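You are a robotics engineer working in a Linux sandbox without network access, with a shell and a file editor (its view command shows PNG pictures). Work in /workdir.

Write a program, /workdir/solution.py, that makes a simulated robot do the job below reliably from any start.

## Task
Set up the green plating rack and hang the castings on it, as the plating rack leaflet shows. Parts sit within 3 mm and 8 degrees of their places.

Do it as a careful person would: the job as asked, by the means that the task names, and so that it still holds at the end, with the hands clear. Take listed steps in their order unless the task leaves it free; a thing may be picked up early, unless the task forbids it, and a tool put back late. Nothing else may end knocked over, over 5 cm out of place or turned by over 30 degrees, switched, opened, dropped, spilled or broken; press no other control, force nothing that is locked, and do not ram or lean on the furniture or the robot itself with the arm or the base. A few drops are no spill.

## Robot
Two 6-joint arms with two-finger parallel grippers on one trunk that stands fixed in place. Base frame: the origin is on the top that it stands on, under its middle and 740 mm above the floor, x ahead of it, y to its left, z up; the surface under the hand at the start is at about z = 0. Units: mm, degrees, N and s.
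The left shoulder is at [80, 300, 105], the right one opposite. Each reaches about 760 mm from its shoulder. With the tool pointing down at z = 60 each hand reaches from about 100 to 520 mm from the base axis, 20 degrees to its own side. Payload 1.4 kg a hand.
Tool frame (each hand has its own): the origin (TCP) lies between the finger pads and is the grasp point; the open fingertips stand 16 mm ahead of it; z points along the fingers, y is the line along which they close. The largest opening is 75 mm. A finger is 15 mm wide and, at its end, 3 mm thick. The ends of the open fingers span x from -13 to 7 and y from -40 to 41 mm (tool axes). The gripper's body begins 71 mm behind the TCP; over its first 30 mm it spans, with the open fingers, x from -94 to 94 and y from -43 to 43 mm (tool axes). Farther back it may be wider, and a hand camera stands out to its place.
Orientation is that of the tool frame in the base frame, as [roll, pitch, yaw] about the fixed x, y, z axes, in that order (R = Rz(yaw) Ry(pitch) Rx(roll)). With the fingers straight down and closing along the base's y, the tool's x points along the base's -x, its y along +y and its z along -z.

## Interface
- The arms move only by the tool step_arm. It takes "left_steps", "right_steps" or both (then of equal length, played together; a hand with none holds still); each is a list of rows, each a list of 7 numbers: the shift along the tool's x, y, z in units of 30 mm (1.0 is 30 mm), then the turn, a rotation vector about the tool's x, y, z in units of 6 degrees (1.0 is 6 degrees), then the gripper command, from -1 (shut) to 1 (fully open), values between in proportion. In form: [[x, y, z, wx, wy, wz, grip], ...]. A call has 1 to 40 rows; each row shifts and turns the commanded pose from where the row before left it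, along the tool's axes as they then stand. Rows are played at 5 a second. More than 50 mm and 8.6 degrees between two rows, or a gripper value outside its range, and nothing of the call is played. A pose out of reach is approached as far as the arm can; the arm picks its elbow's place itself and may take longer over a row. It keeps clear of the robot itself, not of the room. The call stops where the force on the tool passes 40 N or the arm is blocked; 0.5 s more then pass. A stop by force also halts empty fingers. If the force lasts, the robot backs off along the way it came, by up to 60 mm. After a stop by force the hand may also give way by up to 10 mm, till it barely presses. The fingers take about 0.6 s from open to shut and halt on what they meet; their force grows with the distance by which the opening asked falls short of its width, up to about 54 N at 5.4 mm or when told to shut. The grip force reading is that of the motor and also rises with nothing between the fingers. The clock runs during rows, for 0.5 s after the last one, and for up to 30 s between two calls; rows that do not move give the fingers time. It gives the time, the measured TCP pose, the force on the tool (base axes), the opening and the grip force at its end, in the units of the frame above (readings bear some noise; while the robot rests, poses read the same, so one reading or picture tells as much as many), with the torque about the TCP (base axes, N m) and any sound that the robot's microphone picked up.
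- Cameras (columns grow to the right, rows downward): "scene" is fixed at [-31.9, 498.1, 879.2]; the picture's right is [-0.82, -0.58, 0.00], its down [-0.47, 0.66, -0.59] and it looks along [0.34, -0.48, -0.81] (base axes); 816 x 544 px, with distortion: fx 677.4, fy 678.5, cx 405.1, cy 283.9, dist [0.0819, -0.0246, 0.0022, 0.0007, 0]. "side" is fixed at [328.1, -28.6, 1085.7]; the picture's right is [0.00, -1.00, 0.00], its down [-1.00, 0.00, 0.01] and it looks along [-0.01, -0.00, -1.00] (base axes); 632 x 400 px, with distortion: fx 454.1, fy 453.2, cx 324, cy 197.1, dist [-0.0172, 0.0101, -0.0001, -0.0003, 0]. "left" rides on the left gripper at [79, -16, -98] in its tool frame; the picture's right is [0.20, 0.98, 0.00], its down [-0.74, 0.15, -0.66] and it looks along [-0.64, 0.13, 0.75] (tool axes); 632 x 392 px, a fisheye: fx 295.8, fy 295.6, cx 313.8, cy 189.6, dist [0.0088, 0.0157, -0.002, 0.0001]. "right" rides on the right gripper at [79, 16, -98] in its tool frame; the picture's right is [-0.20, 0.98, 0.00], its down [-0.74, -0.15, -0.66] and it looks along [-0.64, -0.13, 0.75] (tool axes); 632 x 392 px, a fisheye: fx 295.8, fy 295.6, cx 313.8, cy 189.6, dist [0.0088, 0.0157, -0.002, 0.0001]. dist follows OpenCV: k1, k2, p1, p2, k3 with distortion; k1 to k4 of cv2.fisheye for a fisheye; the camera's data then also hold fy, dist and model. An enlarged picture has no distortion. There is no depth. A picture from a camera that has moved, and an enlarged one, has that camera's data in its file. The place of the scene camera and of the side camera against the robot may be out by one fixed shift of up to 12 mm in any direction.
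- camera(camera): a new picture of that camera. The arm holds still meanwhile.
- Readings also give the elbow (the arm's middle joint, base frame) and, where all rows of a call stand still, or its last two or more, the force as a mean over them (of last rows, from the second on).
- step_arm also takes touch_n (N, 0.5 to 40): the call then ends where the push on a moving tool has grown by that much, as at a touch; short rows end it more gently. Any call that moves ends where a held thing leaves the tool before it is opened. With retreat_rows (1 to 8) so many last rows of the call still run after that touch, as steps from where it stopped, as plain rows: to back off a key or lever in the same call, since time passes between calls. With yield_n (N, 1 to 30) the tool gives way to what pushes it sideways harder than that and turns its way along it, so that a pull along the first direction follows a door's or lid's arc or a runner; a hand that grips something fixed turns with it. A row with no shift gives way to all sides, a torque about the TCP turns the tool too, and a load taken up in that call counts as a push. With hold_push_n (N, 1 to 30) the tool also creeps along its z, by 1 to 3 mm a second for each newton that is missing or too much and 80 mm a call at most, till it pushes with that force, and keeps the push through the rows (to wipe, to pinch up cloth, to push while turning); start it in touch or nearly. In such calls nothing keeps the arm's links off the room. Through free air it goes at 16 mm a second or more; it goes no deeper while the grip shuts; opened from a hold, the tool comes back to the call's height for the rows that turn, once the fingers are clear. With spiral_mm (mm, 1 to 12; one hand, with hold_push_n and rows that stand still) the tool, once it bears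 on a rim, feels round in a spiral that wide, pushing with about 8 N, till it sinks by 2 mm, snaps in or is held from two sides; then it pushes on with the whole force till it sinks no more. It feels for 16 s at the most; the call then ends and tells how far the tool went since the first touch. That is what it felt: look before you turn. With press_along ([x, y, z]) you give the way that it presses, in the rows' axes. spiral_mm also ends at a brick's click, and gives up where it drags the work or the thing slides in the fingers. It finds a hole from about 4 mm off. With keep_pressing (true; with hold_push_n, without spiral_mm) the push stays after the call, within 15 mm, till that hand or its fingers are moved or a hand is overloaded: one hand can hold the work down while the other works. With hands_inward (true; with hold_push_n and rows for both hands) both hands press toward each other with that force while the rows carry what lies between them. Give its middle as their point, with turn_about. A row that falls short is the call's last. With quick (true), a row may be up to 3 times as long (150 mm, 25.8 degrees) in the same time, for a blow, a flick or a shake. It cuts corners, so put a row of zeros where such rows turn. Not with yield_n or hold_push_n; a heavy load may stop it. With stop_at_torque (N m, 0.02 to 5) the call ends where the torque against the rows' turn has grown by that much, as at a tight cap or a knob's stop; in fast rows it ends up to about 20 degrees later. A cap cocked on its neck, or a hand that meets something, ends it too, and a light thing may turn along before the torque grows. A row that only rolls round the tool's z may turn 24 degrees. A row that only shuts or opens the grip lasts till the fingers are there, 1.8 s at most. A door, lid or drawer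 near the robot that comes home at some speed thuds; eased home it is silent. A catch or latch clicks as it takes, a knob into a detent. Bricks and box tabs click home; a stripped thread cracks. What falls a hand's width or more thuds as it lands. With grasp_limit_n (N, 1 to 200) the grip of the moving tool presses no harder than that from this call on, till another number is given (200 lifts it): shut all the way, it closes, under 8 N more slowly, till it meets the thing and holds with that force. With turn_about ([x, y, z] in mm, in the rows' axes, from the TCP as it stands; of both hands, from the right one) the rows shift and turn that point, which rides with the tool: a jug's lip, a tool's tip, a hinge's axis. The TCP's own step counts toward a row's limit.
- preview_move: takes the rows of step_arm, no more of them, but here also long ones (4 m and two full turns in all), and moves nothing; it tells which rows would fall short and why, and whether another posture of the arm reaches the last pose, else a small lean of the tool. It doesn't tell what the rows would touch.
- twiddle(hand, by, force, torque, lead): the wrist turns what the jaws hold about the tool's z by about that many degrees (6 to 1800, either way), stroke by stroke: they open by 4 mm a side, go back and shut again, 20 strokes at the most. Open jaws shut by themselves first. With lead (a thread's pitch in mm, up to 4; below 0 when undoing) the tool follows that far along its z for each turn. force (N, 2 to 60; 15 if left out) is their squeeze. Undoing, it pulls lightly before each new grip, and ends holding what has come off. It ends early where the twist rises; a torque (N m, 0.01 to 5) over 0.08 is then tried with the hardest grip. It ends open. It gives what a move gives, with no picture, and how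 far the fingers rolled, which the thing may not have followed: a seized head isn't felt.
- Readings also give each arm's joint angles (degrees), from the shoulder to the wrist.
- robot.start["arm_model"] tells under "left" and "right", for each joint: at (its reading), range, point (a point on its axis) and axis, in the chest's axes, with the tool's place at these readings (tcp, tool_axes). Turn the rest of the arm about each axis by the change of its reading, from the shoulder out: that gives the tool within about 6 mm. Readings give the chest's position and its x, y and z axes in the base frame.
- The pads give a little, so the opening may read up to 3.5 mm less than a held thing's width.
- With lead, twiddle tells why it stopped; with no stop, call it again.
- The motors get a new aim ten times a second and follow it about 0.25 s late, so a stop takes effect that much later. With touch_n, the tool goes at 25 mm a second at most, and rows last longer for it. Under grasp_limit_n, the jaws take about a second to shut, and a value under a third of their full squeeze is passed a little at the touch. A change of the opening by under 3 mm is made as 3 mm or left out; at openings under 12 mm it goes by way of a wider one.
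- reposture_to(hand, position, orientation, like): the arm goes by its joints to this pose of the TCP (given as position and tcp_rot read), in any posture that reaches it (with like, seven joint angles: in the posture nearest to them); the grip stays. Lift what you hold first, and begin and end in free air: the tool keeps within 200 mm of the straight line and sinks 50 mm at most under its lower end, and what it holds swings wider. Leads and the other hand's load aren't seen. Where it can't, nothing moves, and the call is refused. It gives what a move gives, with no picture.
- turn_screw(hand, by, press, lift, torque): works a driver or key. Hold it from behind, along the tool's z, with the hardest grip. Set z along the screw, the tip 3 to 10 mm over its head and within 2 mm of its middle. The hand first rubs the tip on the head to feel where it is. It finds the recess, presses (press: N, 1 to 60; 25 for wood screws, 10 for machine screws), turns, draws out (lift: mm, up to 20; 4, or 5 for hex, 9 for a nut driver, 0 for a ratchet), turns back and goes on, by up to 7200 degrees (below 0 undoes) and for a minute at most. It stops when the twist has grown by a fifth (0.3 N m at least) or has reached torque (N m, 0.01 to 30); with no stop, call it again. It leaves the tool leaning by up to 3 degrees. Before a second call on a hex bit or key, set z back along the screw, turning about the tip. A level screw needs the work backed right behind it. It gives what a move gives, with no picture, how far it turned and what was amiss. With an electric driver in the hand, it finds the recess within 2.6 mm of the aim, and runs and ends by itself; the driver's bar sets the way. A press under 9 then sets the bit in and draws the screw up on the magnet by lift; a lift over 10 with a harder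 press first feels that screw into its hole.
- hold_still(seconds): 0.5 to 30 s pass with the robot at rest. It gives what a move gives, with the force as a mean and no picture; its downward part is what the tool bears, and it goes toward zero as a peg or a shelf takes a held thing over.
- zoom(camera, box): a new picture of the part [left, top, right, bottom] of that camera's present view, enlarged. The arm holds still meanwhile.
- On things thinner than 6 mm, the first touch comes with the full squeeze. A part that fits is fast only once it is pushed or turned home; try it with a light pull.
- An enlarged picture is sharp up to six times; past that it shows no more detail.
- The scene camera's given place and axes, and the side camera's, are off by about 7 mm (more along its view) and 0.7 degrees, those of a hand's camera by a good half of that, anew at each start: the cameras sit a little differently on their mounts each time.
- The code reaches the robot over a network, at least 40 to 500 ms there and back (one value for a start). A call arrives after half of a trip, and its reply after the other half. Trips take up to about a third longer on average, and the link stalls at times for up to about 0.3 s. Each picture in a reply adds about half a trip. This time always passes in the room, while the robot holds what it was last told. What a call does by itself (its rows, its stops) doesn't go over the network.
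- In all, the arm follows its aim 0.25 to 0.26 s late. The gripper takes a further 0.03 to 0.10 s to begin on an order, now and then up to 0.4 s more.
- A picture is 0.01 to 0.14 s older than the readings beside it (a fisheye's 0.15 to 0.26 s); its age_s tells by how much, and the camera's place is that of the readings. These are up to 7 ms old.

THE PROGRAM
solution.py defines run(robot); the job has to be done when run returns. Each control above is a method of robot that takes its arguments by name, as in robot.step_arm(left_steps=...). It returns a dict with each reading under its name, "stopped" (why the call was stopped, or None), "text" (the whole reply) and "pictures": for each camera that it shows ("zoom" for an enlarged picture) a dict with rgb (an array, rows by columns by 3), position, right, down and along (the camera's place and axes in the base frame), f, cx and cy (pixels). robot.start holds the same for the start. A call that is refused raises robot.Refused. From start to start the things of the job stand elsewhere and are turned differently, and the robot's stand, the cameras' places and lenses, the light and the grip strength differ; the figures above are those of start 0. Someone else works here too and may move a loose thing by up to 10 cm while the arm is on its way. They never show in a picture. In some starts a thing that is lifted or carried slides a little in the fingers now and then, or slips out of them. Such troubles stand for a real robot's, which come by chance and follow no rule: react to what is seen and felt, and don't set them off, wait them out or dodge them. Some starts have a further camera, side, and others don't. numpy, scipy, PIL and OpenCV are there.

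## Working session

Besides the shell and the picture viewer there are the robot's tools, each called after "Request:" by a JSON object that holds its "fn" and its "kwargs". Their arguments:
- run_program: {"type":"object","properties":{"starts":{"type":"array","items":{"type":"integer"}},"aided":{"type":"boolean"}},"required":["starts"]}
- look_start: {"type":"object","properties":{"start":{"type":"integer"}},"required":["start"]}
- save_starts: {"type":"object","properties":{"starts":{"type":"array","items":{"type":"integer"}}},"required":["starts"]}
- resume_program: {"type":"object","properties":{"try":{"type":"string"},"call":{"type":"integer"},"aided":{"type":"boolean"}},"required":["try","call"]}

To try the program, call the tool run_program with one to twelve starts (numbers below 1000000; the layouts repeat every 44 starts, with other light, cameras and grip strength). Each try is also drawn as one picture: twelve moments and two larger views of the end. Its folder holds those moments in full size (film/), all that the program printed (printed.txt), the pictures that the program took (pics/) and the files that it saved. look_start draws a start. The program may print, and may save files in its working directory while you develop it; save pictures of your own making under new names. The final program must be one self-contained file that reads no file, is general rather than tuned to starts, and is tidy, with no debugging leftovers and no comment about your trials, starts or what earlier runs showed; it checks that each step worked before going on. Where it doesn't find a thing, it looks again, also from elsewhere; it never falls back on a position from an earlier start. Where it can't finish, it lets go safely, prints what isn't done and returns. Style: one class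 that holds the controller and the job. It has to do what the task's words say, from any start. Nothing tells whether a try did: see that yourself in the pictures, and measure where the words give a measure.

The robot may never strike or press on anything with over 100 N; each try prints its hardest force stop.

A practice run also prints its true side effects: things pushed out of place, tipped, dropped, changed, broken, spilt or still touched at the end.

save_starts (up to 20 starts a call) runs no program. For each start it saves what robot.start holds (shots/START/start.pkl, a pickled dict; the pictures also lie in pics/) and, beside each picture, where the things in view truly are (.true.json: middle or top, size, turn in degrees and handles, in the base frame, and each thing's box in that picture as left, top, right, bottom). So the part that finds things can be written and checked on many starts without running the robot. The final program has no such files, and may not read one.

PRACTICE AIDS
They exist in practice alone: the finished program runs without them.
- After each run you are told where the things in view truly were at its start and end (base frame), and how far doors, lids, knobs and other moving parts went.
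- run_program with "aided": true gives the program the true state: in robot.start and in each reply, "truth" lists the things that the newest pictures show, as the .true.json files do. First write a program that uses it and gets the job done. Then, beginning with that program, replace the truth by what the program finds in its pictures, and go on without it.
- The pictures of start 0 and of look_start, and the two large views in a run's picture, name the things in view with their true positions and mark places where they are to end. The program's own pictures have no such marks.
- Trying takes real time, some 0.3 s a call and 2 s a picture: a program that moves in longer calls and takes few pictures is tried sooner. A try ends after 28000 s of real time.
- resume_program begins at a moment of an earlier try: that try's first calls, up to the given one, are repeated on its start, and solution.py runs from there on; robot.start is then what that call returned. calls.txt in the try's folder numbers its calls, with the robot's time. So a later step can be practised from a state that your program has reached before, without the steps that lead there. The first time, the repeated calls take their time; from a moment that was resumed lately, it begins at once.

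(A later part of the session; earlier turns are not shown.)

View /workdir/m.png

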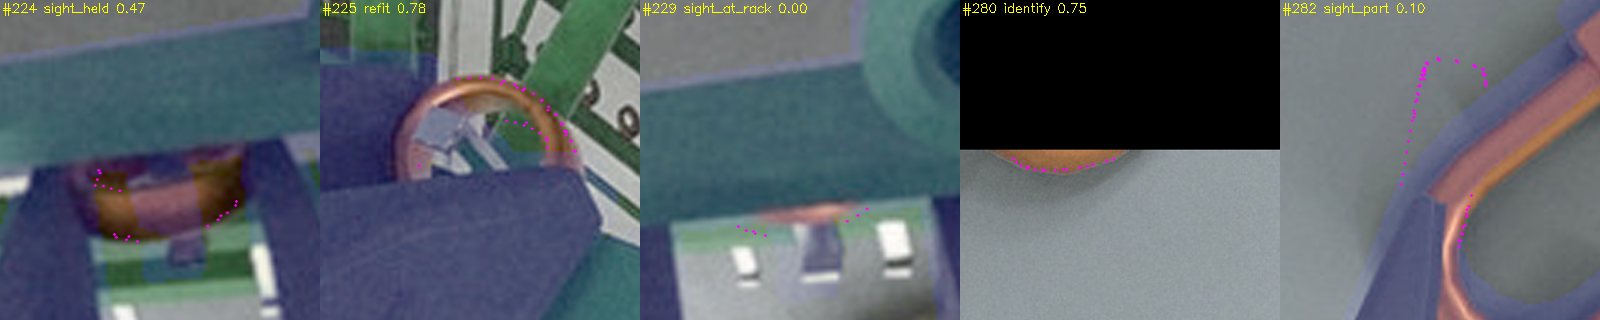

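```bash
cd /workdir && ./w.sh 29.19 330 575 150 | grep -E "identify ring.* (\.[6-9]|1\.)[0-9]+ n|\] ->|part ring|grip" | head -20; cat > a21.py <<'E'
import re,glob
import numpy as np
C={}
for f in glob.glob('runs/02[6-9]*/log.txt'):
    for l in open(f):
        m=re.search(r'identify ([a-z ]+) v\d+(\w+) .*?([01]\.\d\d) n(\d+)',l)
        if m and float(m[3])>.62: C.setdefault((m[1],m[2][:2] in('sc','si')),[]).append((int(m[4]),float(m[3])))
for k,v in C.items(): print(k,len(v),sorted(v)[:12],np.percentile([x[1] for x in v],[5,20,50]))
E
python3 a21.py
```

```text
[365] fit#328 identify ring .86 n14 [178.6 226.7 11.6 31.8]
[365] -> right [179 227 12.] grasp [-5 0 10 0 148 .] via (array([260., 240., 12.]), 60) 12.7
[370] fit#330 part ring .36 n50 [172.4 231.2 10.4 31.8]
[370] fit#331 part ring .39 n46 [177.7 233.7 6.4 33.9]
[413] fit#375 identify ring .79 n39 [182.6 214.3 4.5 -39.1]
[459] fit#420 identify ring .70 n20 [174.6 219 11.5 105.5]
[459] -> left [175 219 12.] grasp [0 1 22 127 -127 .] via (array([260., 200., 12.]), 30) 9.3
[463] fit#422 part ring .07 n68 [171.9 218.4 11.4 105.5]
[463] fit#423 part ring .65 n43 [157.2 220.5 3.3 109.2]
[465] fit#424 part ring .67 n36 [158.8 220.4 3.6 109.1]
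[471] settle 5 [3.2 .8 -2 -.2 .6 .1] -> [.2 .8 0 -.3 -.5 -.1] F [1.6, .4, -1.1]
[472] grip 0 10.9 
[473] grip 17.0 16.7 
[520] fit#480 identify ring .79 n28 [179.4 222.3 4.2 -70.3]
[520] -> left [179 222 4.] grasp [-13 0 4 0 118 .] via False 11.0
[524] fit#482 part ring .08 n89 [184.4 241.4 5.3 -70.3]
[524] fit#483 part ring .30 n87 [184.3 241.9 6.4 -71.1]
[566] fit#529 identify ring .60 n35 [179.6 219.8 4.1 -77.2]
('ring', True) 133 [(19, 0.68), (34, 0.68), (39, 0.74), (39, 0.74), (55, 0.89), (58, 0.9), (85, 1.0), (88, 0.99), (88, 1.0), (88, 1.0), (89, 0.99), (90, 0.97)] [0.866 0.91  0.95 ]
('hook', True) 130 [(40, 0.9), (50, 0.98), (51, 0.96), (51, 0.96), (51, 0.96), (51, 0.98), (51, 0.98), (52, 0.98), (52, 0.98), (53, 0.94), (54, 0.85), (68, 0.99)] [0.92  0.948 0.97 ]
('bar', True) 63 [(121, 1.0), (148, 0.97), (149, 0.97), (159, 1.0), (169, 0.99), (216, 0.94), (222, 0.98), (223, 0.95), (226, 0.99), (229, 0.98), (230, 1.0), (233, 0.98)] [0.875 0.95  0.99 ]
('ring', False) 25 [(14, 0.86), (16, 0.75), (20, 0.7), (28, 0.79), (39, 0.79), (49, 0.8), (57, 0.89), (89, 0.9), (91, 0.9), (92, 0.87), (92, 0.91), (93, 0.86)] [0.758 0.84  0.88 ]
('hook', False) 20 [(15, 0.8), (15, 0.8), (15, 0.8), (16, 0.75), (17, 0.82), (18, 0.78), (19, 0.68), (62, 0.92), (114, 0.87), (115, 0.86), (155, 0.97), (155, 0.98)] [0.7465 0.8    0.945 ]
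('medium hoop', True) 4 [(90, 0.76), (104, 0.74), (117, 0.78), (120, 0.77)] [0.743 0.752 0.765]
('medium hoop', False) 1 [(116, 0.75)] [0.75 0.75 0.75]
('large hoop', True) 12 [(37, 0.68), (46, 0.63), (104, 0.92), (104, 0.94), (106, 0.94), (109, 0.94), (109, 0.95), (110, 0.96), (118, 0.92), (157, 0.79), (174, 0.94), (175, 0.93)] [0.6575 0.816  0.935 ]
('large hoop', False) 1 [(39, 0.64)] [0.64 0.64 0.64]
```

```bash
cd /workdir && cat > e1.py <<'E'
from ed import *
rep('''            whole = len(outline(view, SHAPES[kind], found.pose, np.zeros_like(view.hidden))[0])
            if found.score > .62 and found.count > .6 * whole and self.is_wanted(kind, found.pose) \\
                    and stands_out(view, SHAPES[kind], found.pose, self.masked(view)):
''','''            share = found.count / outline_length(view, SHAPES[kind], found.pose)
            if share > .35 and found.score > max(.62, 1.1 - .6 * share) and self.is_wanted(kind, found.pose) \\
                    and stands_out(view, SHAPES[kind], found.pose, self.masked(view)):
''')
rep('''def sensitivity(view,''','''def outline_length(view, shape, pose):
    """How many points a shape's outline would have if nothing hid it and the picture had no border."""
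    roomy = Bag(f=view.f, pose=view.pose, centre=view.centre + 800 - project(view, pose[:3, 3]))
    return max(1, len(outline(roomy, shape, pose, np.zeros((1600, 1600), np.uint8))[0]))


def sensitivity(view,''')
rep('''            shown, whole = (len(outline(view, shape, thing.pose, hidden)[0])
                            for hidden in (self.masked_for(view, thing), 0 * view.hidden))
            return promise(q) * shown / max(1, whole)
''','''            shown, whole = (len(outline(view, shape, thing.pose, hidden)[0])
                            for hidden in (self.masked_for(view, thing), 0 * view.hidden))
            return promise(q) * shown / max(1, whole)
''')
rep('''        """Checks with the hands' cameras that a part has stayed in its seat."""
        if not self.sight_at_rack(arm, seat.thing):
            self.forget(seat.thing)
            raise Setback(f'the {seat.kind} has not stayed in its seat')
        if seat.kind in RADIUS:
            seat.thing.on_rack = seat.pose
''','''        """Checks that a part has stayed in its seat: with the hands' cameras, or else with the fixed ones."""
        if not self.sight_at_rack(arm, seat.thing):
            self.review()
        elif seat.kind in RADIUS:
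            seat.thing.on_rack = seat.pose
''')
rep('''        for thing in [seat.thing for seat in self.seats if seat.thing]:
            found = self.remeasure(thing, views)
            if found.score > (.55 if SHAPES[thing.kind].colour == 'silver' else .3):
                thing.on_rack = inv(self.rack.pose) @ found.pose
            elif found.count > 40:
                print(f'a {thing.kind} has left its seat')
                self.forget(thing)
''','''        for seat in self.seats:
            if seat.thing or seat.attempts and self.missing(seat.kind):
                self.review_seat(seat, views)
''')
rep('''    def review(self):
''','''    def review_seat(self, seat, views):
        """Measures a seat's part.  One that was thought to be there may be gone, and one that was thought lost be there."""
        thing = seat.thing or Bag(kind=seat.kind, pose=self.rack.pose @ seat.pose, seat=seat, on_rack=seat.pose)
        found = self.remeasure(thing, views)
        if found.score > (.55 if SHAPES[seat.kind].colour == 'silver' else .3) + .35 * (not seat.thing):
            self.things += [thing] * (not seat.thing)
            seat.thing, thing.on_rack = thing, inv(self.rack.pose) @ found.pose
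        elif seat.thing and found.count > 40:
            print(f'a {seat.kind} has left its seat')
            self.forget(thing)

    def review(self):
''')
rep('''        if not plan:
            seat.attempts += 3
            raise Setback(f'no {seat.kind} can be taken')
''','''        if not plan:
            seat.attempts += 3
            self.review()
            raise Setback(f'no {seat.kind} can be taken')
''')
E
python3 e1.py; ./w.sh 29.15 690 730 150 | grep -v "identify\|find_tray\|rack green\|travel"; ./w.sh 29.15 800 860 150 | grep "REVIEW ring\|shift_\|grip"
```

```text
[692] fit#520 held hook .97 n64 [-.25 -.12 .28 -.08 .06 -.]
[695] fit#523 held hook .95 n62 [-.06 .32 -.1 .55 .02 -.01]
[695] fit#524 refit hook .96 n107 [-.03 .46 -.87 -.34 .42 -.19]
[695] seen True [-.2 1.3 22.6] 
[696] settle 1 [-.7 1.4 -3.4 .3 1.1 -.1] -> [-.5 -.5 -1.1 0 .3 -.2] F [.8, 1.4, .6]
[699] fit#527 held hook .95 n60 [.02 -.12 .58 .02 -.28 -.03]
[699] fit#528 refit hook .95 n108 [-.03 .48 -.75 -.05 .4 -.14]
[699] seen True [-.6 .3 22.5] 
[701] settle 2 [-.2 .2 2 -.2 -.9 -.4] -> [.3 -.1 -1.8 0 -.3 -.4] F [-1.4, .0, -1.0]
[702] settle 0 [.2 .5 -1.8 .1 .5 .] -> [.2 .5 -1.8 .1 .5 .] F [.3, .0, 1.4]
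[705] fit#531 held hook .97 n35 [-.23 -.32 .72 0 -.07 .04]
[705] fit#532 refit hook .86 n84 [.01 0 -.36 -.04 -.1 .06]
[705] seen True [-.2 0 1.6] 
[705] before [-.2 0 2.6 0 -.4 -.] 
[706] grip 21.8 21.8 
[707] inspect left hook
[709] fit#535 at_rack hook .99 n91 [1.04 -.33 .05 -.28 2.86 1.36]
[709] fit#536 refit hook .90 n128 [-.01 .15 -.25 .13 .29 -1.31]
[709] MISS hook [.8 -.2 1.4] [1.6 2.8] yaw 0 
[709] plan hook
[709] survey
[714] fit#537 check_rack frame v300scene .99 n449 [-.05 .71 -.01 -.03 .01 -.27]
[714] fit#538 check_rack frame v301side .88 n354 [-1.56 .42 -.09 -.01 .02 .04]
[715] plan hook
[715] -> right [148 87 6.] grasp [0 -12 4 -80 -80 -62.] via False 15.4
[715] pick right hook 
[719] fit#541 part hook .52 n153 [149 86 9.6 82.1]
[719] fit#542 part hook .59 n153 [148 86.8 12.1 83.4]
[719] CORRECT right [143 87 18.] [-1 .5 -3.4] [-.1 0 -.1]
[721] fit#543 part hook .55 n146 [148.8 86.9 10.1 84.8]
[725] settle 3 [1.1 -2.4 -.2 .6 .1 -.1] -> [1.5 -1.5 -.7 .2 0 -.2] F [-.6, .4, 1.0]
[726] grip 0 11.1 
[728] fit#544 held hook .82 n101 [.36 -6.94 1.92 -8.89 .4 -.02]
[728] seat_part right hook
[728] !! seat_part the hook does not go into its seat
[728] PRINT the hook does not go into its seat
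[728] recover
[728] set_down right
[730] settle 0 [0 .1 -.1 -.2 .1 .] -> [0 .1 -.1 -.2 .1 .] F [.7, -.7, .2]
[806] REVIEW ring [-2.7 .7 -.] 1 yaw 1 s0.81 TRUE [-3.2 .9 0 1 27.]
[806] REVIEW ring [-6.5 .6 .1] 1 yaw 1 s0.84 TRUE [-7.4 .6 0 0 18.]
[806] REVIEW ring [4.6 .5 .1] 5 yaw 5 s0.75 TRUE [4.5 .9 0 -1 76.]
[806] shift_casting ring
[815] grip 0 22.4 
[819] grip 33.4 33.4 TRUE [0 .9 0 2 29.]
[822] shift_casting ring
[829] grip 0 22.6 
[834] grip 33.4 33.5 TRUE [.2 1.2 0 1 15.]
[837] shift_casting ring
[845] grip 0 22.6 
[854] grip 33.4 33.5 TRUE [.4 1.3 0 -15 80.]
[860] REVIEW ring [-.3 1 .] 0 yaw 0 s0.84 TRUE [0 .9 0 2 29.]
[860] REVIEW ring [.7 .5 -.1] 1 yaw 1 s0.85 TRUE [1.1 .7 0 -9 74.]
[860] REVIEW ring [-.4 .6 -.] 1 yaw 1 s0.83 TRUE [.2 1.2 0 1 15.]
[860] REVIEW ring [.2 .8 .2] 1 yaw -0 s0.79 TRUE [.4 1.3 0 -15 80.]
```

```bash
cd /workdir && sed -i "s/super().inspect(arm,seat);seat.kind in RADIUS or L(/super().inspect(arm,seat);seat.kind in RADIUS or not seat.thing or L(/" src/dbg.txt && ./mk.sh && python3 chk.py && ./fk.sh 0 1 2 3 4 5 6 7 8 9 10 11
```

```text
2271 solution.py
undefined set() unused set()
{'setback'} unused {'_'}
12
2 [364, 27, 0] ok 67s T r, T h
5 [367, 85, -2] ok 57s T b, 
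4 [329, 105, -1] ok 78s T r, T h, 
7 [388, 83, -3] ok 92s T b x2, no clear way for left arm, T r, 
10 [350, 65, 0] ok 62s no clear way for left arm, 
9 [390, 90, 0] ok 92s T r, 
```

```bash
cd /workdir && ./fk.sh 15 19 21 22 23 24 25 26 27 28 29 30 31
```

```text
10
15 [390, 46, 0] ok 55s T b x2, 
21 [390, 40, 0] 'NOPLAN 6' 24s 
23 [381, -273, -1] 'NOPLAN 2' 2s 
22 [390, 40, 0] ok 56s T b, 
27 [404, 41, -178] 'NOPLAN 3' 10s 
```

```bash
cd /workdir && cat a1.py; python3 a1.py 21 23 27 2>&1 | cut -c1-220 | head -40; sed -n 1,62p src/p3.py; python3 -c "
import cv2,numpy as np,glob
cv2.imwrite('m.png',np.vstack([np.hstack([cv2.resize(cv2.imread(glob.glob(f'shots/{n}/pics/*{c}.png')[0]),(600,390)) for n in (21,23,27)]) for c in ('scene','side')]))"
```

```text
from fake import *
ims=[]
for tag in sys.argv[1:]:
    j,s=state(tag);k=s.kind
    fin=[(a,i,g,r) for a in j.arms for i,g in enumerate(GRASPS[k]) if (r:=j.best_seating(a,s,g))];print(tag,k,'fin',' '.join(f'{a.name[0]}{i}:{r.cost:.0f}' for a,i,g,r in fin))
    im=mapim(j,2);im[cv2.resize(j.open_table.astype(np.uint8),None,fx=2,fy=2)[::-1,::-1]>0,2]+=40
    for t in j.loose(k):
        fi=[(a,i,g,r) for a in j.arms for i,g in enumerate(SHIFTING_GRASPS[k]) if (r:=j.best_reach(a,k,t.pose,g,False,t))];P=list(j.free_places(t))
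        S=[p for p in P[::1 if k=='bar' else 7] if any(j.best_reach(a,k,p,g,False,t) for a,i,g,r in fin)];F=[p for p in S if any(j.best_reach(a,k,p,g,False,t) for a,i,g,r in fi)]
        print(' ',t.pose[:2,3].round(),round(heading(t.pose)),'first',' '.join(f'{a.name[0]}{i}' for a,i,g,r in fi),'places',len(P),len(S),len(F),[(*p[:2,3].round().tolist(),round(heading(p))) for p in S[:5]])
    for p in P: cv2.circle(im,tuple(((MAP_HIGH-p[:2,3])[::-1]/2).astype(int).tolist()),2,(0,255,255))
    ims.append(im[:,130:-130])
show(ims,3)
21 ring fin l0:1 l1:2 l2:23 l3:1 l7:1 l8:1 l9:1 l10:1 r0:1 r1:2 r2:22 r3:1 r7:1 r8:1 r9:1 r10:2
  [ 452. -118.] 120 first  places 652 87 0 [(485.0, -160.0, -90), (260.0, -120.0, 90), (260.0, -120.0, -60), (215.0, -120.0, 30), (215.0, -120.0, -120)]
23 bar fin 
  [407. -94.] 84 first l2 l10 l12 l14 l16 l18 l20 l34 l36 l38 r0 r2 r4 r6 r8 r10 r12 r14 r16 r18 r20 r22 r26 r34 r36 r38 places 45 0 0 []
27 ring fin 
  [236. -54.] -136 first l5 l6 l11 l12 l13 r0 r1 r2 r4 r11 r12 r13 places 754 0 0 []
  [ 473. -137.] -90 first r0 r1 r2 r4 r5 r6 r11 r12 r13 r14 places 766 0 0 []
  [ 440. -305.] -151 first r0 r1 r2 r4 r5 r6 r11 r12 r13 places 742 0 0 []
  [265. -95.] -148 first l0 l1 l2 l4 l5 l6 l11 l12 l13 l14 r0 r1 r2 r4 r11 r12 r13 places 742 0 0 []

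# ---------------------------------------------------------------- the job's parts, seats and grasps

def seats():
    """The leaflet's steps in order: each part's kind, its pose in the rack's frame and the bar that it hangs on.

    A large hoop beside a pocket is let go off the middle of its prong, which leaves room for the outer finger.
    """
    def seat(kind, pose, base=None):
        outer = (kind == 'large hoop') * np.fix(pose[1, 3] / PRONGS[-1])
        return Bag(kind=kind, pose=pose, aim=pose @ frame(0, -4 * outer, 1.2 * abs(outer)), base=base, thing=None, attempts=0)

    bars = [seat('bar', frame(x, 0, top - POCKET_DEPTH + 9)) for x, top in POCKETS]
    castings = [seat(kind, bar.pose @ frame(-13.5, y, -7 - np.sqrt((radius - WALL) ** 2 - 2.5 ** 2)), bar)
                for (kind, radius), bar in zip(RADIUS.items(), bars[::-1]) for y in np.take(PRONGS, [3, 0, 2, 1] if kind == 'large hoop' else [3, 2, 1, 0])]
    return bars + castings + [seat('hook', frame(POST_X, y, POST_TOP + 6.9)) for y in (POST_Y, -POST_Y)]


def resting(kind):
    """The ways in which a part lies on a level top, the usual one first."""
    if kind in RADIUS:
        return [frame(z=RADIUS[kind]), frame(z=3.5, ry=90)]
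    if kind == 'hook':
        return [frame(z=6.5, rx=96), frame(z=6.5, rx=-96)]
    return [frame(z=9), frame(z=3, ry=90), frame(z=9.3, ry=-150)]


def grasp(at, tilt, pad_x, pad_z, width, cost):
    """A tool pose in a part's frame: down on to `at`, tilted toward its x, with that spot of the pads on it."""
    pose = at @ frame(ry=180 - tilt) @ frame(-pad_x, 0, -pad_z)
    return Bag(pose=pose, width=width, cost=cost)


def grasps(kind):
    if kind in RADIUS:
        deep = {'ring': (.5, 11), 'medium hoop': (1, 12), 'large hoop': (0, 11.8)}[kind]
        ways = [(tilt, *deep) for tilt in (45, 39, 32, 54, 20, 5, -15)]
        ways += [(62, -2.3, 13.7), (70, -1.5, 14.2), (80, -.5, 14), (90, 1, 13.7)]
        return [grasp(np.eye(4), *way, 2 * RADIUS[kind], abs(way[0] - 43) / 10) for way in ways]
    if kind == 'bar':
        ways = [(60, 14), (60, 24), (60, 2), (55, -12), (45, 14), (45, 25), (45, 34), (30, 34), (35, 40), (25, 45), (15, 49)]
        return [grasp(frame(0, end * along, max(1.5, tilt / 2 - 20), rz=-90 * end), tilt, 1, 12, 6,
                      abs(tilt - 14) / 15 + (60 - along) / 15) for along, tilt in ways for end in (1, -1)]
    return [grasp(frame(rx=90 * face) @ frame(rz=90 * face * end), tilt, 1 + 1.5 * end, 13, 11.8, abs(tilt + 20) / 15)
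            for tilt in (-20, -10, 0, 15) for face in (1, -1) for end in (1, -1)]


def shifting_grasps(kind):
    """Further grasps, which serve only to move a part out of a narrow place."""
    if kind in RADIUS:
        return ([grasp(frame(z=RADIUS[kind] - 2, rz=90), tilt, 1, 12.5, 7, 2) for tilt in (0, 30, -25)]
                + [grasp(np.eye(4), -32, .5, 11, 2 * RADIUS[kind], 3)])
    if kind == 'bar':
        ways = [(0, 0), (0, -20), (30, 0), (30, -20), (55, -10), (95, -10), (-85, 25), (-105, 14), (-105, 40)]
        return [grasp(frame(0, -end * along, 1.5, rz=-90 * end), tilt, 1, 12, 6, 1 + abs(along) / 20)
                for along, tilt in ways for end in (1, -1)]
    spots = [(frame(), 11.8, 0)] + [(spot, 5.6, lean) for lean in (0, -25, 25) for spot in (
        frame(z=-18), frame(z=20), frame(3.8, 0, 35.2, ry=45), frame(13, 0, 39, ry=90), frame(26, 0, 22))]
    return [grasp(spot @ frame(rz=lean) @ frame(rx=90 * face) @ frame(rz=90 * end), tilt, 1 + tilt / 15, 14, width,
                  1 + abs(tilt) / 30 + 3 * (width < 6) + abs(lean) / 12)
            for spot, width, lean in spots for tilt in (0, -30, 35) for face in (1, -1) for end in (1, -1)]
```

View /workdir/m.png

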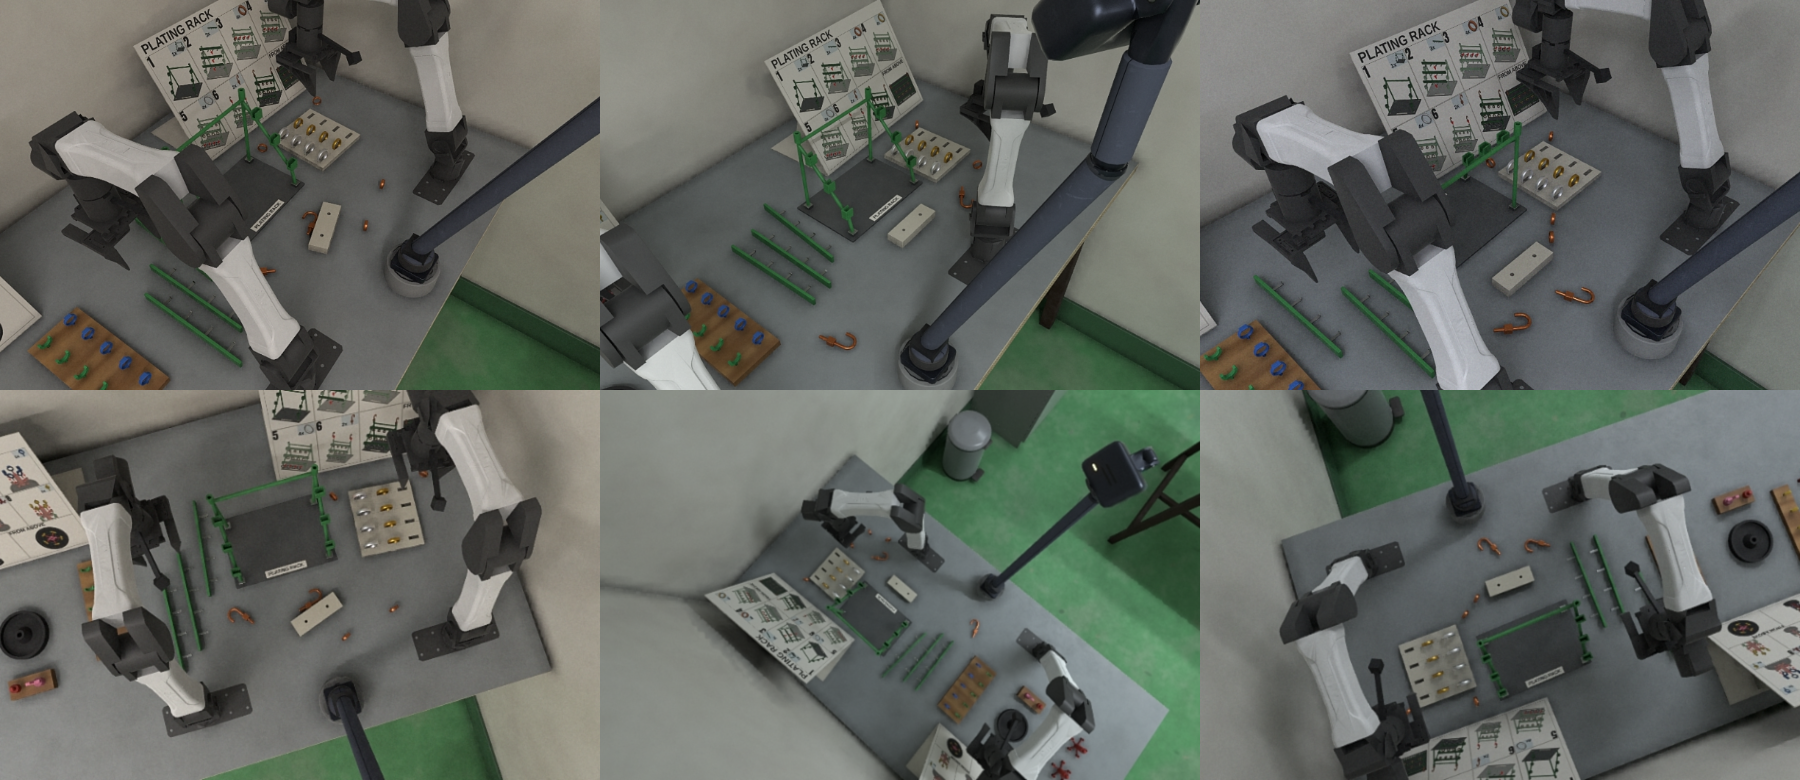

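```bash
cd /workdir && cat > e1.py <<'E'
from ed import *
rep('''def grasp(at, tilt, pad_x, pad_z, width, cost):
    """A tool pose in a part's frame: down on to `at`, tilted toward its x, with that spot of the pads on it."""
    pose = at @ frame(ry=180 - tilt) @ frame(-pad_x, 0, -pad_z)
    return Bag(pose=pose, width=width, cost=cost)
''','''def grasp(at, tilt, pad_x, pad_z, width, cost, askew=np.eye(4)):
    """A tool pose in a part's frame: down on to `at`, tilted toward its x, with that spot of the pads on it.

    Fingers that come `askew` turn the part square with them as they close; `righting` is that turn in the tool's frame.
    """
    tool = frame(ry=180 - tilt) @ frame(-pad_x, 0, -pad_z)
    return Bag(pose=at @ askew @ tool, width=width, cost=cost, righting=inv(tool) @ askew @ tool)
''')
rep('''        return ([grasp(frame(z=RADIUS[kind] - 2, rz=90), tilt, 1, 12.5, 7, 2) for tilt in (0, 30, -25)]
''','''        return ([grasp(frame(z=RADIUS[kind] - 2, rz=90), tilt, 1, 12.5, 7, 2) for tilt in (0, 30, -25)]
                + [grasp(frame(z=RADIUS[kind] - 4, rz=90), 0, 0, 11.5, 7, 16 + abs(lean) / 5, frame(rz=turn) @ frame(rx=lean))
                   for turn in (0, -30, 30) for lean in (0, -18, 18) if turn or lean]
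''')
rep('''                first, down = next(((pick, reach) for pick in firsts if (
                    reach := self.best_reach(pick.arm, kind, pose, pick.grasp, False, thing))), (None, None))
''','''                first, down = next(((pick, reach) for pick in firsts if (
                    reach := self.best_reach(pick.arm, kind, pose, righted(pick.grasp), False, thing))), (None, None))
''')
rep('''def grasps(kind):
    if kind in RADIUS:
        deep''','''def righted(way):
    return Bag(pose=way.pose @ inv(way.righting), width=way.width)


def grasps(kind):
    if kind in RADIUS:
        deep''')
rep("arm.hold = arm.first_hold = frame(*(hold","arm.hold = arm.first_hold = grasp.righting @ frame(*(hold")
E
python3 e1.py; python3 - <<'E'
import sys; sys.argv=['x']
from fake import *
j,s=state('21');t=j.loose('ring')[0]
for a in j.arms:
    for i,g in enumerate(SHIFTING_GRASPS['ring']):
        r=j.best_reach(a,'ring',t.pose,g,False,t)
        if r: print(a.name,i,twist(g.righting).round(),round(r.cost,1), twist(righted(g).pose).round())
E
./fk.sh 21 4; cat /tmp/f1; cat src/p0.py | sed -n 40,130p
```

```text
right 15 [  0.  -4.   1. -18.  -0.   0.] 5.7 [   0.   -0.   19.  127. -127.   -0.]
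right 16 [-0.  0.  0.  0.  0. 30.] 1.3 [   0.   -0.   19.  127. -127.    0.]
right 17 [-2.  3.  1. 18.  5. 30.] 1.4 [   0.   -0.   19.  127. -127.    0.]
right 18 [  2.  -3.   1. -18.  -5.  30.] 5.9 [  -0.   -0.   19.  127. -127.   -0.]
2
4 [329, 105, -1] ok 78s T r, T h, 
21 [390, 40, 0] ok 65s via b x2, via r x2, via h
4 [329, 105, -1] ok 78s via b x2, T r, via r x2, T h, via h


def twist(pose):
    """The six numbers from which frame() makes this pose."""
    return np.r_[pose[:3, 3], np.degrees(cv2.Rodrigues(pose[:3, :3].copy())[0].ravel())]


def apply(pose, points):
    return np.asarray(points, float) @ pose[:3, :3].T + pose[:3, 3]


def heading(pose):
    return np.degrees(np.arctan2(pose[1, 0], pose[0, 0]))


def carrier(about):
    """Takes a small motion from the frame `about` into the frame in which that is given."""
    carry = np.kron(np.eye(2), about[:3, :3])
    carry[:3, 3:] = np.radians(np.cross(about[:3, 3], about[:3, :3].T).T)
    return carry


def spread(sigmas, about=np.eye(4)):
    """The covariance of a small motion whose six parts are independent in the frame `about`."""
    return carrier(about) @ np.diag(np.square(sigmas)) @ carrier(about).T


def chain(side, q):
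    """The frames of the six joints and of the tool."""
    pose, frames = np.eye(4), []
    for (offset, axis), angle in zip(JOINTS, np.radians(q)):
        step, a, b = np.eye(4), (axis + 1) % 3, (axis + 2) % 3
        step[a, a] = step[b, b] = np.cos(angle)
        step[b, a], step[a, b] = np.sin(angle), -np.sin(angle)
        step[:3, 3] = offset[0], side * offset[1], offset[2]
        pose = pose @ step
        frames.append(pose)
    tool = pose.copy()
    tool[:3, 3] = apply(pose, TCP)
    return np.array(frames + [tool])


def joint_axes(frames):
    return np.array([pose[:3, axis] for pose, (_, axis) in zip(frames, JOINTS)])


def jacobian(frames, point):
    """Shift of `point` and turn of the tool, in base axes, for a degree of each joint."""
    axes = joint_axes(frames)
    return np.vstack([np.radians(np.cross(axes, point - frames[:6, :3, 3])).T, axes.T])


def gravity(frames):
    """The rough torque (N m) that the arm's own weight puts on each joint."""
    at = frames[:6, :3, 3]
    masses = np.array([0, 1.4, 1., .8, 0, .8])
    centres = np.vstack([(at[:5] + at[1:]) / 2, apply(frames[5], [3, 0, 70])])
    levers = np.einsum('jk,jkc->jc', np.triu(np.tile(masses, (6, 1))), centres[None] - at[:, None])
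    return 9.81e-3 * (np.cross(UP, levers) * joint_axes(frames)).sum(1)


def angles_for(side, pose):
    """The joint angles for one tool pose or a stack of them; NaN where it is out of reach."""
    axes = pose[..., :3, :3]
    wrist = pose[..., :3, 3] - axes @ TCP - np.multiply(JOINTS[0][0], [1, side, 1])
    swing = np.arctan2(wrist[..., 1], wrist[..., 0])
    cos, sin = np.cos(swing)[..., None], np.sin(swing)[..., None]
    out, across = cos * axes[..., 0, :] + sin * axes[..., 1, :], cos * axes[..., 1, :] - sin * axes[..., 0, :]
    pitch = np.arctan2(out[..., 2], axes[..., 2, 2]) % (2 * np.pi)
    reach = np.hypot(wrist[..., 0], wrist[..., 1]) - 20 - 74 * np.sin(pitch)
    height = wrist[..., 2] - 74 * np.cos(pitch)
    upper, fore = 264, np.hypot(60, 245)
    bend = (reach ** 2 + height ** 2 - upper ** 2 - fore ** 2) / (2 * upper * fore)
    bend = np.arccos(np.where(abs(bend) <= 1, bend, np.nan))
    shoulder = np.arctan2(reach, height) - np.arctan2(fore * np.sin(bend), upper + fore * np.cos(bend))
    elbow = bend + np.arctan2(60, 245)
    return np.degrees(np.stack([swing, shoulder, elbow, pitch - shoulder - elbow,
                                -np.arcsin(np.clip(across[..., 2], -1, 1)),
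                                np.arctan2(across[..., 0], across[..., 1])], -1))


def leeway(q):
    """How many degrees are left to the nearest joint limit."""
    return np.nan_to_num(np.minimum(q - LOWEST, HIGHEST - q), nan=-99.).min(-1)
```

```bash
cd /workdir && cat > a22.py <<'E'
import sys; sys.argv=['x']
from fake import *
j,s=state('23')
print(LOWEST,HIGHEST,TCP)
for a in j.arms:
    j.errors[a.part][:6]=0
    for g in GRASPS['bar']:
        T=j.rack.pose@s.aim@g.pose;Q=np.array([j.solve(a,p) for p in j.way_in('bar',T,True)+[T@frame(z=-BACK_OFF)]])
        if leeway(Q).max()>-25: print(a.name,twist(g.pose).round(),leeway(Q).round(1),Q[1].round())
j.things=[t for t in j.things if t.kind=='frame' or t.seat]
for x in range(300,440,20):
    o=[]
    for y in range(-300,-120,15):
        j.errors[-3:]=x,y,-1;j.carry_along()
        c=min([(r.cost,a.name[0]) for a in j.arms for g in GRASPS['bar'] if (r:=j.best_seating(a,s,g))],default=None)
        o.append(f'{c[1]}{c[0]:<3.0f}' if c else '-   ')
    print(x,' '.join(o))
for yaw in range(-30,31,5):
    j.errors[-3:]=381,-273,yaw;j.carry_along();print(yaw,min([(round(r.cost),a.name[0]) for a in j.arms for g in GRASPS['bar'] if (r:=j.best_seating(a,s,g))],default=None),end='; ')
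E
python3 a22.py; grep -n "def hand_balls" -B32 -A42 src/p1.py | sed -n 1,80p
```

```text
[-148.  -88.   25.  -88.  -84. -118.] [148. 118. 175.  88.  84. 118.] [ 44.     0.   166.27]
right [ -0.  62.  13. 120. 120. -15.] [-21.1 -19.9 -11.6 -21. ] [ 14.  28.  48. 108.  14. 105.]
right [  -0.  -62.   13. -120.  120.   15.] [-16.3 -15.1  -7.5 -15.9] [ -5.  24.  54. 103. -14. -95.]
right [ -0.  64.  13. 114. 114. -24.] [-28.2 -27.  -17.8 -28.9] [ 18.  33.  40. 115.  23. 111.]
right [  -0.  -64.   13. -114.  114.   24.] [-19.7 -18.5 -10.7 -19.6] [ -11.   26.   52.  106.  -24. -100.]
right [  0.  59.  14. 126. 126.  -2.] [-14.4 -13.3  -5.8 -13.9] [  8.  24.  55. 101.   2.  99.]
right [   0.  -59.   14. -126.  126.    2.] [-13.5 -12.3  -5.  -13. ] [  1.  22.  57. 100.  -2. -88.]
right [   0.   52.   13. -121. -121.  -13.] [-9.  -7.9 -1.  -8.5] [  0.  21.  63.  96. -12.  91.]
right [   0.  -52.   13.  121. -121.   13.] [-12.1 -11.   -3.9 -11.7] [  9.  23.  60.  99.  12. -80.]
right [ -0.  47.  13. 120. 120. -15.] [-19.8 -18.6 -10.5 -19.6] [ 11.  27.  50. 107.  14. 103.]
right [  -0.  -47.   13. -120.  120.   15.] [-15.5 -14.3  -6.7 -15. ] [ -3.  23.  55. 102. -14. -92.]
right [ -0.  49.  13. 113. 113. -25.] [-26.5 -25.4 -16.6 -27. ] [ 17.  32.  43. 113.  24. 109.]
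right [  -0.  -49.   13. -113.  113.   25.] [-18.4 -17.2  -9.6 -18.3] [ -9.  25.  54. 105. -25. -98.]
right [ -0.  51.  12. 108. 108. -33.] [-33.4 -32.3 -22.7 -34.9] [ 21.  37.  37. 120.  31. 116.]
right [  -0.  -51.   12. -108.  108.   33.] [-21.9 -20.7 -13.  -22.2] [ -13.   27.   53.  109.  -33. -104.]
right [ -0.  36.  12. 108. 108. -33.] [-30.3 -29.1 -20.3 -31.2] [ 19.  34.  42. 117.  32. 113.]
right [  -0.  -36.   12. -108.  108.   33.] [-19.7 -18.5 -11.  -19.9] [ -11.   25.   55.  106.  -33. -102.]
right [  -0.  -42.   11. -104.  104.   38.] [-23.1 -21.8 -14.3 -23.6] [ -14.   27.   54.  110.  -39. -107.]
right [  -0.  -33.   12. -101.  101.   42.] [-24.1 -22.9 -15.5 -24.9] [ -15.   28.   55.  111.  -43. -109.]
right [ -0. -23.  13. -98.  98.  45.] [-24.9 -23.7 -16.4 -25.9] [ -15.   28.   56.  112.  -47. -111.]
300 -    -    -    -    -    -    l8   l3   l2   l2   l1   l1  
320 -    -    -    -    -    -    -    l8   l7   l6   l1   l1  
340 -    -    -    -    -    -    -    -    l9   l7   l6   r2  
360 -    -    -    -    -    -    -    -    -    l31  l7   r2  
380 -    -    -    -    -    -    -    -    -    -    -    r7  
400 -    -    -    -    -    -    -    -    -    -    -    r28 
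420 -    -    -    -    -    -    -    -    -    -    -    -   
-30 (1, 'r'); -25 (3, 'r'); -20 None; -15 None; -10 None; -5 None; 0 None; 5 None; 10 None; 15 None; 20 None; 25 None; 30 None; 117-    curl = [[13 - 13 * np.cos(a), 0, 26 + 13 * np.sin(a)] for a in np.linspace(0, np.pi, 9)]
118-    wire = [[0, 0, 6.9]] + curl
119-    pieces = [brick([-5.9, -5.9, -6.9], [5.9, 5.9, 6.9], 1.5), rod([0, 0, -23.8], [0, 0, -6.9], 2.9, 1.5, ends=True),
120-              rod(curl[-1], [26, 0, 16], 2.75, 1.5, ends=True)]
121-    return union(pieces + [rod(a, b, 2.75, 1.5) for a, b in zip(wire, wire[1:])], 'copper')
122-
123-
124-SHAPES = {'frame': rack_shape(), 'bar': bar_shape(True, False), 'prongs': bar_shape(False, True), 'hook': hook_shape(),
125-          'ring': casting_shape(RADIUS['ring'], 'copper'),
126-          'medium hoop': casting_shape(RADIUS['medium hoop'], 'gold'),
127-          'large hoop': casting_shape(RADIUS['large hoop'], 'silver'),
128-          'tray': union([brick([-80, -76, 0], [80, 76, 12])], 'pale')}
129-CLOSE_UPS = {**SHAPES, 'bar': bar_shape(True, True)}
130-
131-# A finger's cross-sections in the tool frame, less their rounding: z, from x, to x, inner and outer face.
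132-FINGER = np.array([[15.3, -2.9, 5.8, .76, 2.3], [6, -11.8, 6.3, .65, 3.8], [-8, -22.6, 6.2, .8, 6],
133-                   [-22, -34.8, 7, 1.6, 10.1], [-36, -50.2, 6.8, 3.2, 16.4], [-52, -94, 7.3, 3.2, 26],
134-                   [-66, -94, 7.3, 3.2, 27]])
135-FINGER_ROUNDING = .7
136-
137-
138-@functools.lru_cache
139-def hand_shape(opening):
140-    """The hand as its own camera sees it, with the edges of the fingers' ends."""
141-    pieces = [convex([[x, way * (opening / 2 + y), cut[0]] for cut in pair for x in cut[1:3] for y in cut[3:]],
142-                     1.5, FINGER_ROUNDING) for way in (-1, 1) for pair in zip(FINGER, FINGER[1:])]
143-    shape = union(pieces + [brick([-94, -66, -88], [9, 66, -58])], 'dark')
144-    shape.edges = shape.edges[shape.edges[:, 2] > -33]
145-    return shape
146-
147-
148-@functools.lru_cache
149:def hand_balls(side, opening):
150-    """Balls (x, y, z, radius) that cover the hand, with a margin that grows away from the fingertips."""
151-    balls = []
152-    for z in (15.3, 11.5, 7, 1, -6, -15, -25, -36, -44, -52, -64):
153-        low, high, inner, outer = (np.interp(-z, -FINGER[:, 0], FINGER[:, k]) for k in range(1, 5))
154-        margin = FINGER_ROUNDING + .08 * (16 - z)
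155-        balls += [[x, way * (opening / 2 + y), z, margin] for way in (-1, 1) for y in (inner, outer)
156-                  for x in np.linspace(low, high, 2 + int((high - low) / (7 + 2 * margin)))]
157-    balls += [[x, y, -74, 20] for x in np.linspace(-83, -4, 5) for y in np.linspace(-32, 32, 4)]
158-    balls += [[-44, 0, z, 42] for z in (-105, -135, -166)]
159-    balls += [[-15 + 103 * k, -18 * side * k, -120 + 12 * k, 16] for k in np.linspace(0, .8, 6)]
160-    return np.array(balls + [[88, -18 * side, -108, 24]])
161-
162-
163-def link_balls(frames):
164-    """Balls that cover an arm from its foot to its wrist, and the motor that stands out there."""
165-    at = frames[:, :3, 3]
166-    spine = [at[0] * [1, 1, .4], at[1], at[2], apply(frames[2], [-60, 0, 50]), at[3], at[4]]
167-    return np.array([[*(a + (b - a) * k), 50] for a, b in zip(spine, spine[1:])
168-                     for k in np.linspace(0, 1, 2 + int(norm(b - a) / 45))]
169-                    + [[*apply(frames[4], [-out, 0, 0]), 43] for out in (42, 68)])
170-
171-
172-def box_distance(points, half):
173-    outside = abs(points) - half
174-    return norm(np.maximum(outside, 0), axis=-1) + np.minimum(outside.max(-1), 0)
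175-
176-
177-def gap_to(shape, pose, balls, enough):
178-    """The least distance from the balls to a shape, or `enough` where it is more."""
179-    points = (balls[:, :3] - pose[:3, 3]) @ pose[:3, :3]
180-    near = box_distance(points - shape.middle, shape.half) - balls[:, 3] < enough + shape.half.max() / 5
181-    if not near.any():
182-        return enough
183-    local = points[near] @ shape.box_poses[:, :3, :3].transpose(0, 2, 1) + shape.box_poses[:, None, :3, 3]
184-    sizes = shape.box_sizes[:, None]
185-    return min(enough, (box_distance(local, sizes[..., :3]) - sizes[..., 3] - balls[near, 3]).min())
186-
```

```bash
cd /workdir && cat > a22.py <<'E'
import sys; sys.argv=['x']
from fake import *
j,s=state('27');j.things=[t for t in j.things if t.kind=='frame' or t.seat]
for a in j.arms: j.errors[a.part][:6]=0
for s in j.seats[3:15]:
    k=s.kind;R=[]
    for a in j.arms:
        for tilt in range(-35,50,5):
            g=grasp(np.eye(4),tilt,.5,11,2*RADIUS[k],0)
            for n,Lk in enumerate(LIKENESSES[k]):
                T=j.rack.pose@s.aim@Lk@g.pose;W=[frame(*j.rack.pose[:3,:3]@d)@T for d in ([-19,0,THREADING[k]],[-2,0,THREADING[k]],[0,0,0])]
                Q=angles_for(a.side,np.array(W));lw=leeway(Q).min()
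                if lw>-8:
                    G=np.min([j.gaps(j.body_balls(a,q,t,g.width+10),MAST,[],9.) for q,t in zip(Q,W)],0)
                    R.append((min(lw/2,G.min()),a.name[0],tilt,n//40,(n%40*9+180)%360-180,round(lw,1),round(G.min(),1),(['table','wall','clut','mast']+[t.kind for t in j.things])[G.argmin()]))
    R.sort(reverse=True);print(k,s.pose[1,3],'; '.join(' '.join(map(str,r[1:])) for r in R[:4]))
    j.things.append(Bag(kind=k,pose=j.rack.pose@s.pose,seat=s,on_rack=s.pose))
for s in j.seats[15:]:
    print('hook',[(a.name[0],round(r.cost)) for a in j.arms for g in GRASPS['hook'] if (r:=j.best_seating(a,s,g))])
E
python3 a22.py
```

```text
ring 78.0 l -5 1 -36 7.8 0.7 bar; r -10 1 45 0.6 0.9 frame; r -10 1 54 8.3 -0.2 frame; l 0 1 -27 -1.4 0.0 bar
ring 26.0 l -5 1 -36 9.9 0.7 bar; l 0 1 -27 7.2 0.0 bar; r 0 1 27 -1.2 0.0 bar; l -10 1 -36 -1.4 1.1 bar
ring -26.0 l -5 1 -36 8.2 0.7 bar; l 0 1 -27 8.4 0.0 bar; l -5 1 -27 -0.6 3.2 bar; l 0 1 -18 -1.4 0.3 bar
ring -78.0 l -10 1 -45 -0.5 0.9 frame; l -10 1 -54 2.3 -0.2 frame; l -5 1 -27 -1.2 -1.2 frame; l -5 1 -36 4.5 -1.2 frame
medium hoop 78.0 r -5 1 36 3.3 -1.2 frame; l -10 1 -45 -2.8 -0.6 bar; r -10 1 45 -4.2 -1.8 frame; r -5 1 63 21.5 -2.8 frame
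medium hoop 26.0 l -10 1 -45 9.8 -0.6 bar; l 0 1 -27 10.4 -1.7 frame; l -5 1 -36 11.4 -4.0 bar; l 5 1 -18 7.5 -4.7 frame
medium hoop -26.0 l -5 1 -27 1.7 3.2 bar; l 0 1 -18 2.6 0.1 bar; l -10 1 -36 -1.7 -0.4 bar; l 0 1 -27 12.8 -1.7 frame
medium hoop -78.0 l -5 1 -36 8.2 -1.2 frame; l -10 1 -36 -3.2 -0.6 frame; l -10 1 -45 1.3 -1.8 frame; l -5 1 -63 19.1 -2.8 frame
large hoop 78.0 r 25 1 63 40.2 -7.9 clut; r 20 1 54 43.1 -8.6 frame; r 15 1 45 48.0 -9.0 frame; r 20 1 45 51.2 -10.1 frame
large hoop -78.0 l -5 1 -54 16.5 0.2 frame; l -5 1 -63 19.0 -0.4 frame; l -10 1 -63 -1.7 1.7 frame; l -10 1 -54 -1.8 1.5 frame
large hoop 26.0 l -5 1 -45 13.9 -7.5 ring; l 20 1 -27 50.6 -10.2 ring; l 15 1 -27 42.3 -11.0 bar; r 15 1 27 31.8 -11.0 bar
large hoop -26.0 l -10 1 -81 2.9 -5.7 large hoop; l -10 1 -72 11.7 -6.5 large hoop; l -5 1 -45 17.6 -7.7 frame; l -10 1 -63 12.5 -8.0 frame
hook [('l', 3), ('l', 6), ('l', 3), ('l', 28), ('l', 3), ('l', 8), ('l', 6), ('r', 5), ('r', 1), ('r', 7), ('r', 2), ('r', 28), ('r', 4), ('r', 6), ('r', 24)]
hook [('l', 3), ('l', 5), ('l', 5), ('l', 7), ('l', 5), ('l', 28), ('l', 4), ('l', 6), ('r', 4), ('r', 4), ('r', 4)]
```

```bash
cd /workdir && ./mk.sh && python3 chk.py && cp -r src old/src_030
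```

```text
2280 solution.py
undefined set() unused set()
{'setback'} unused {'_'}
```

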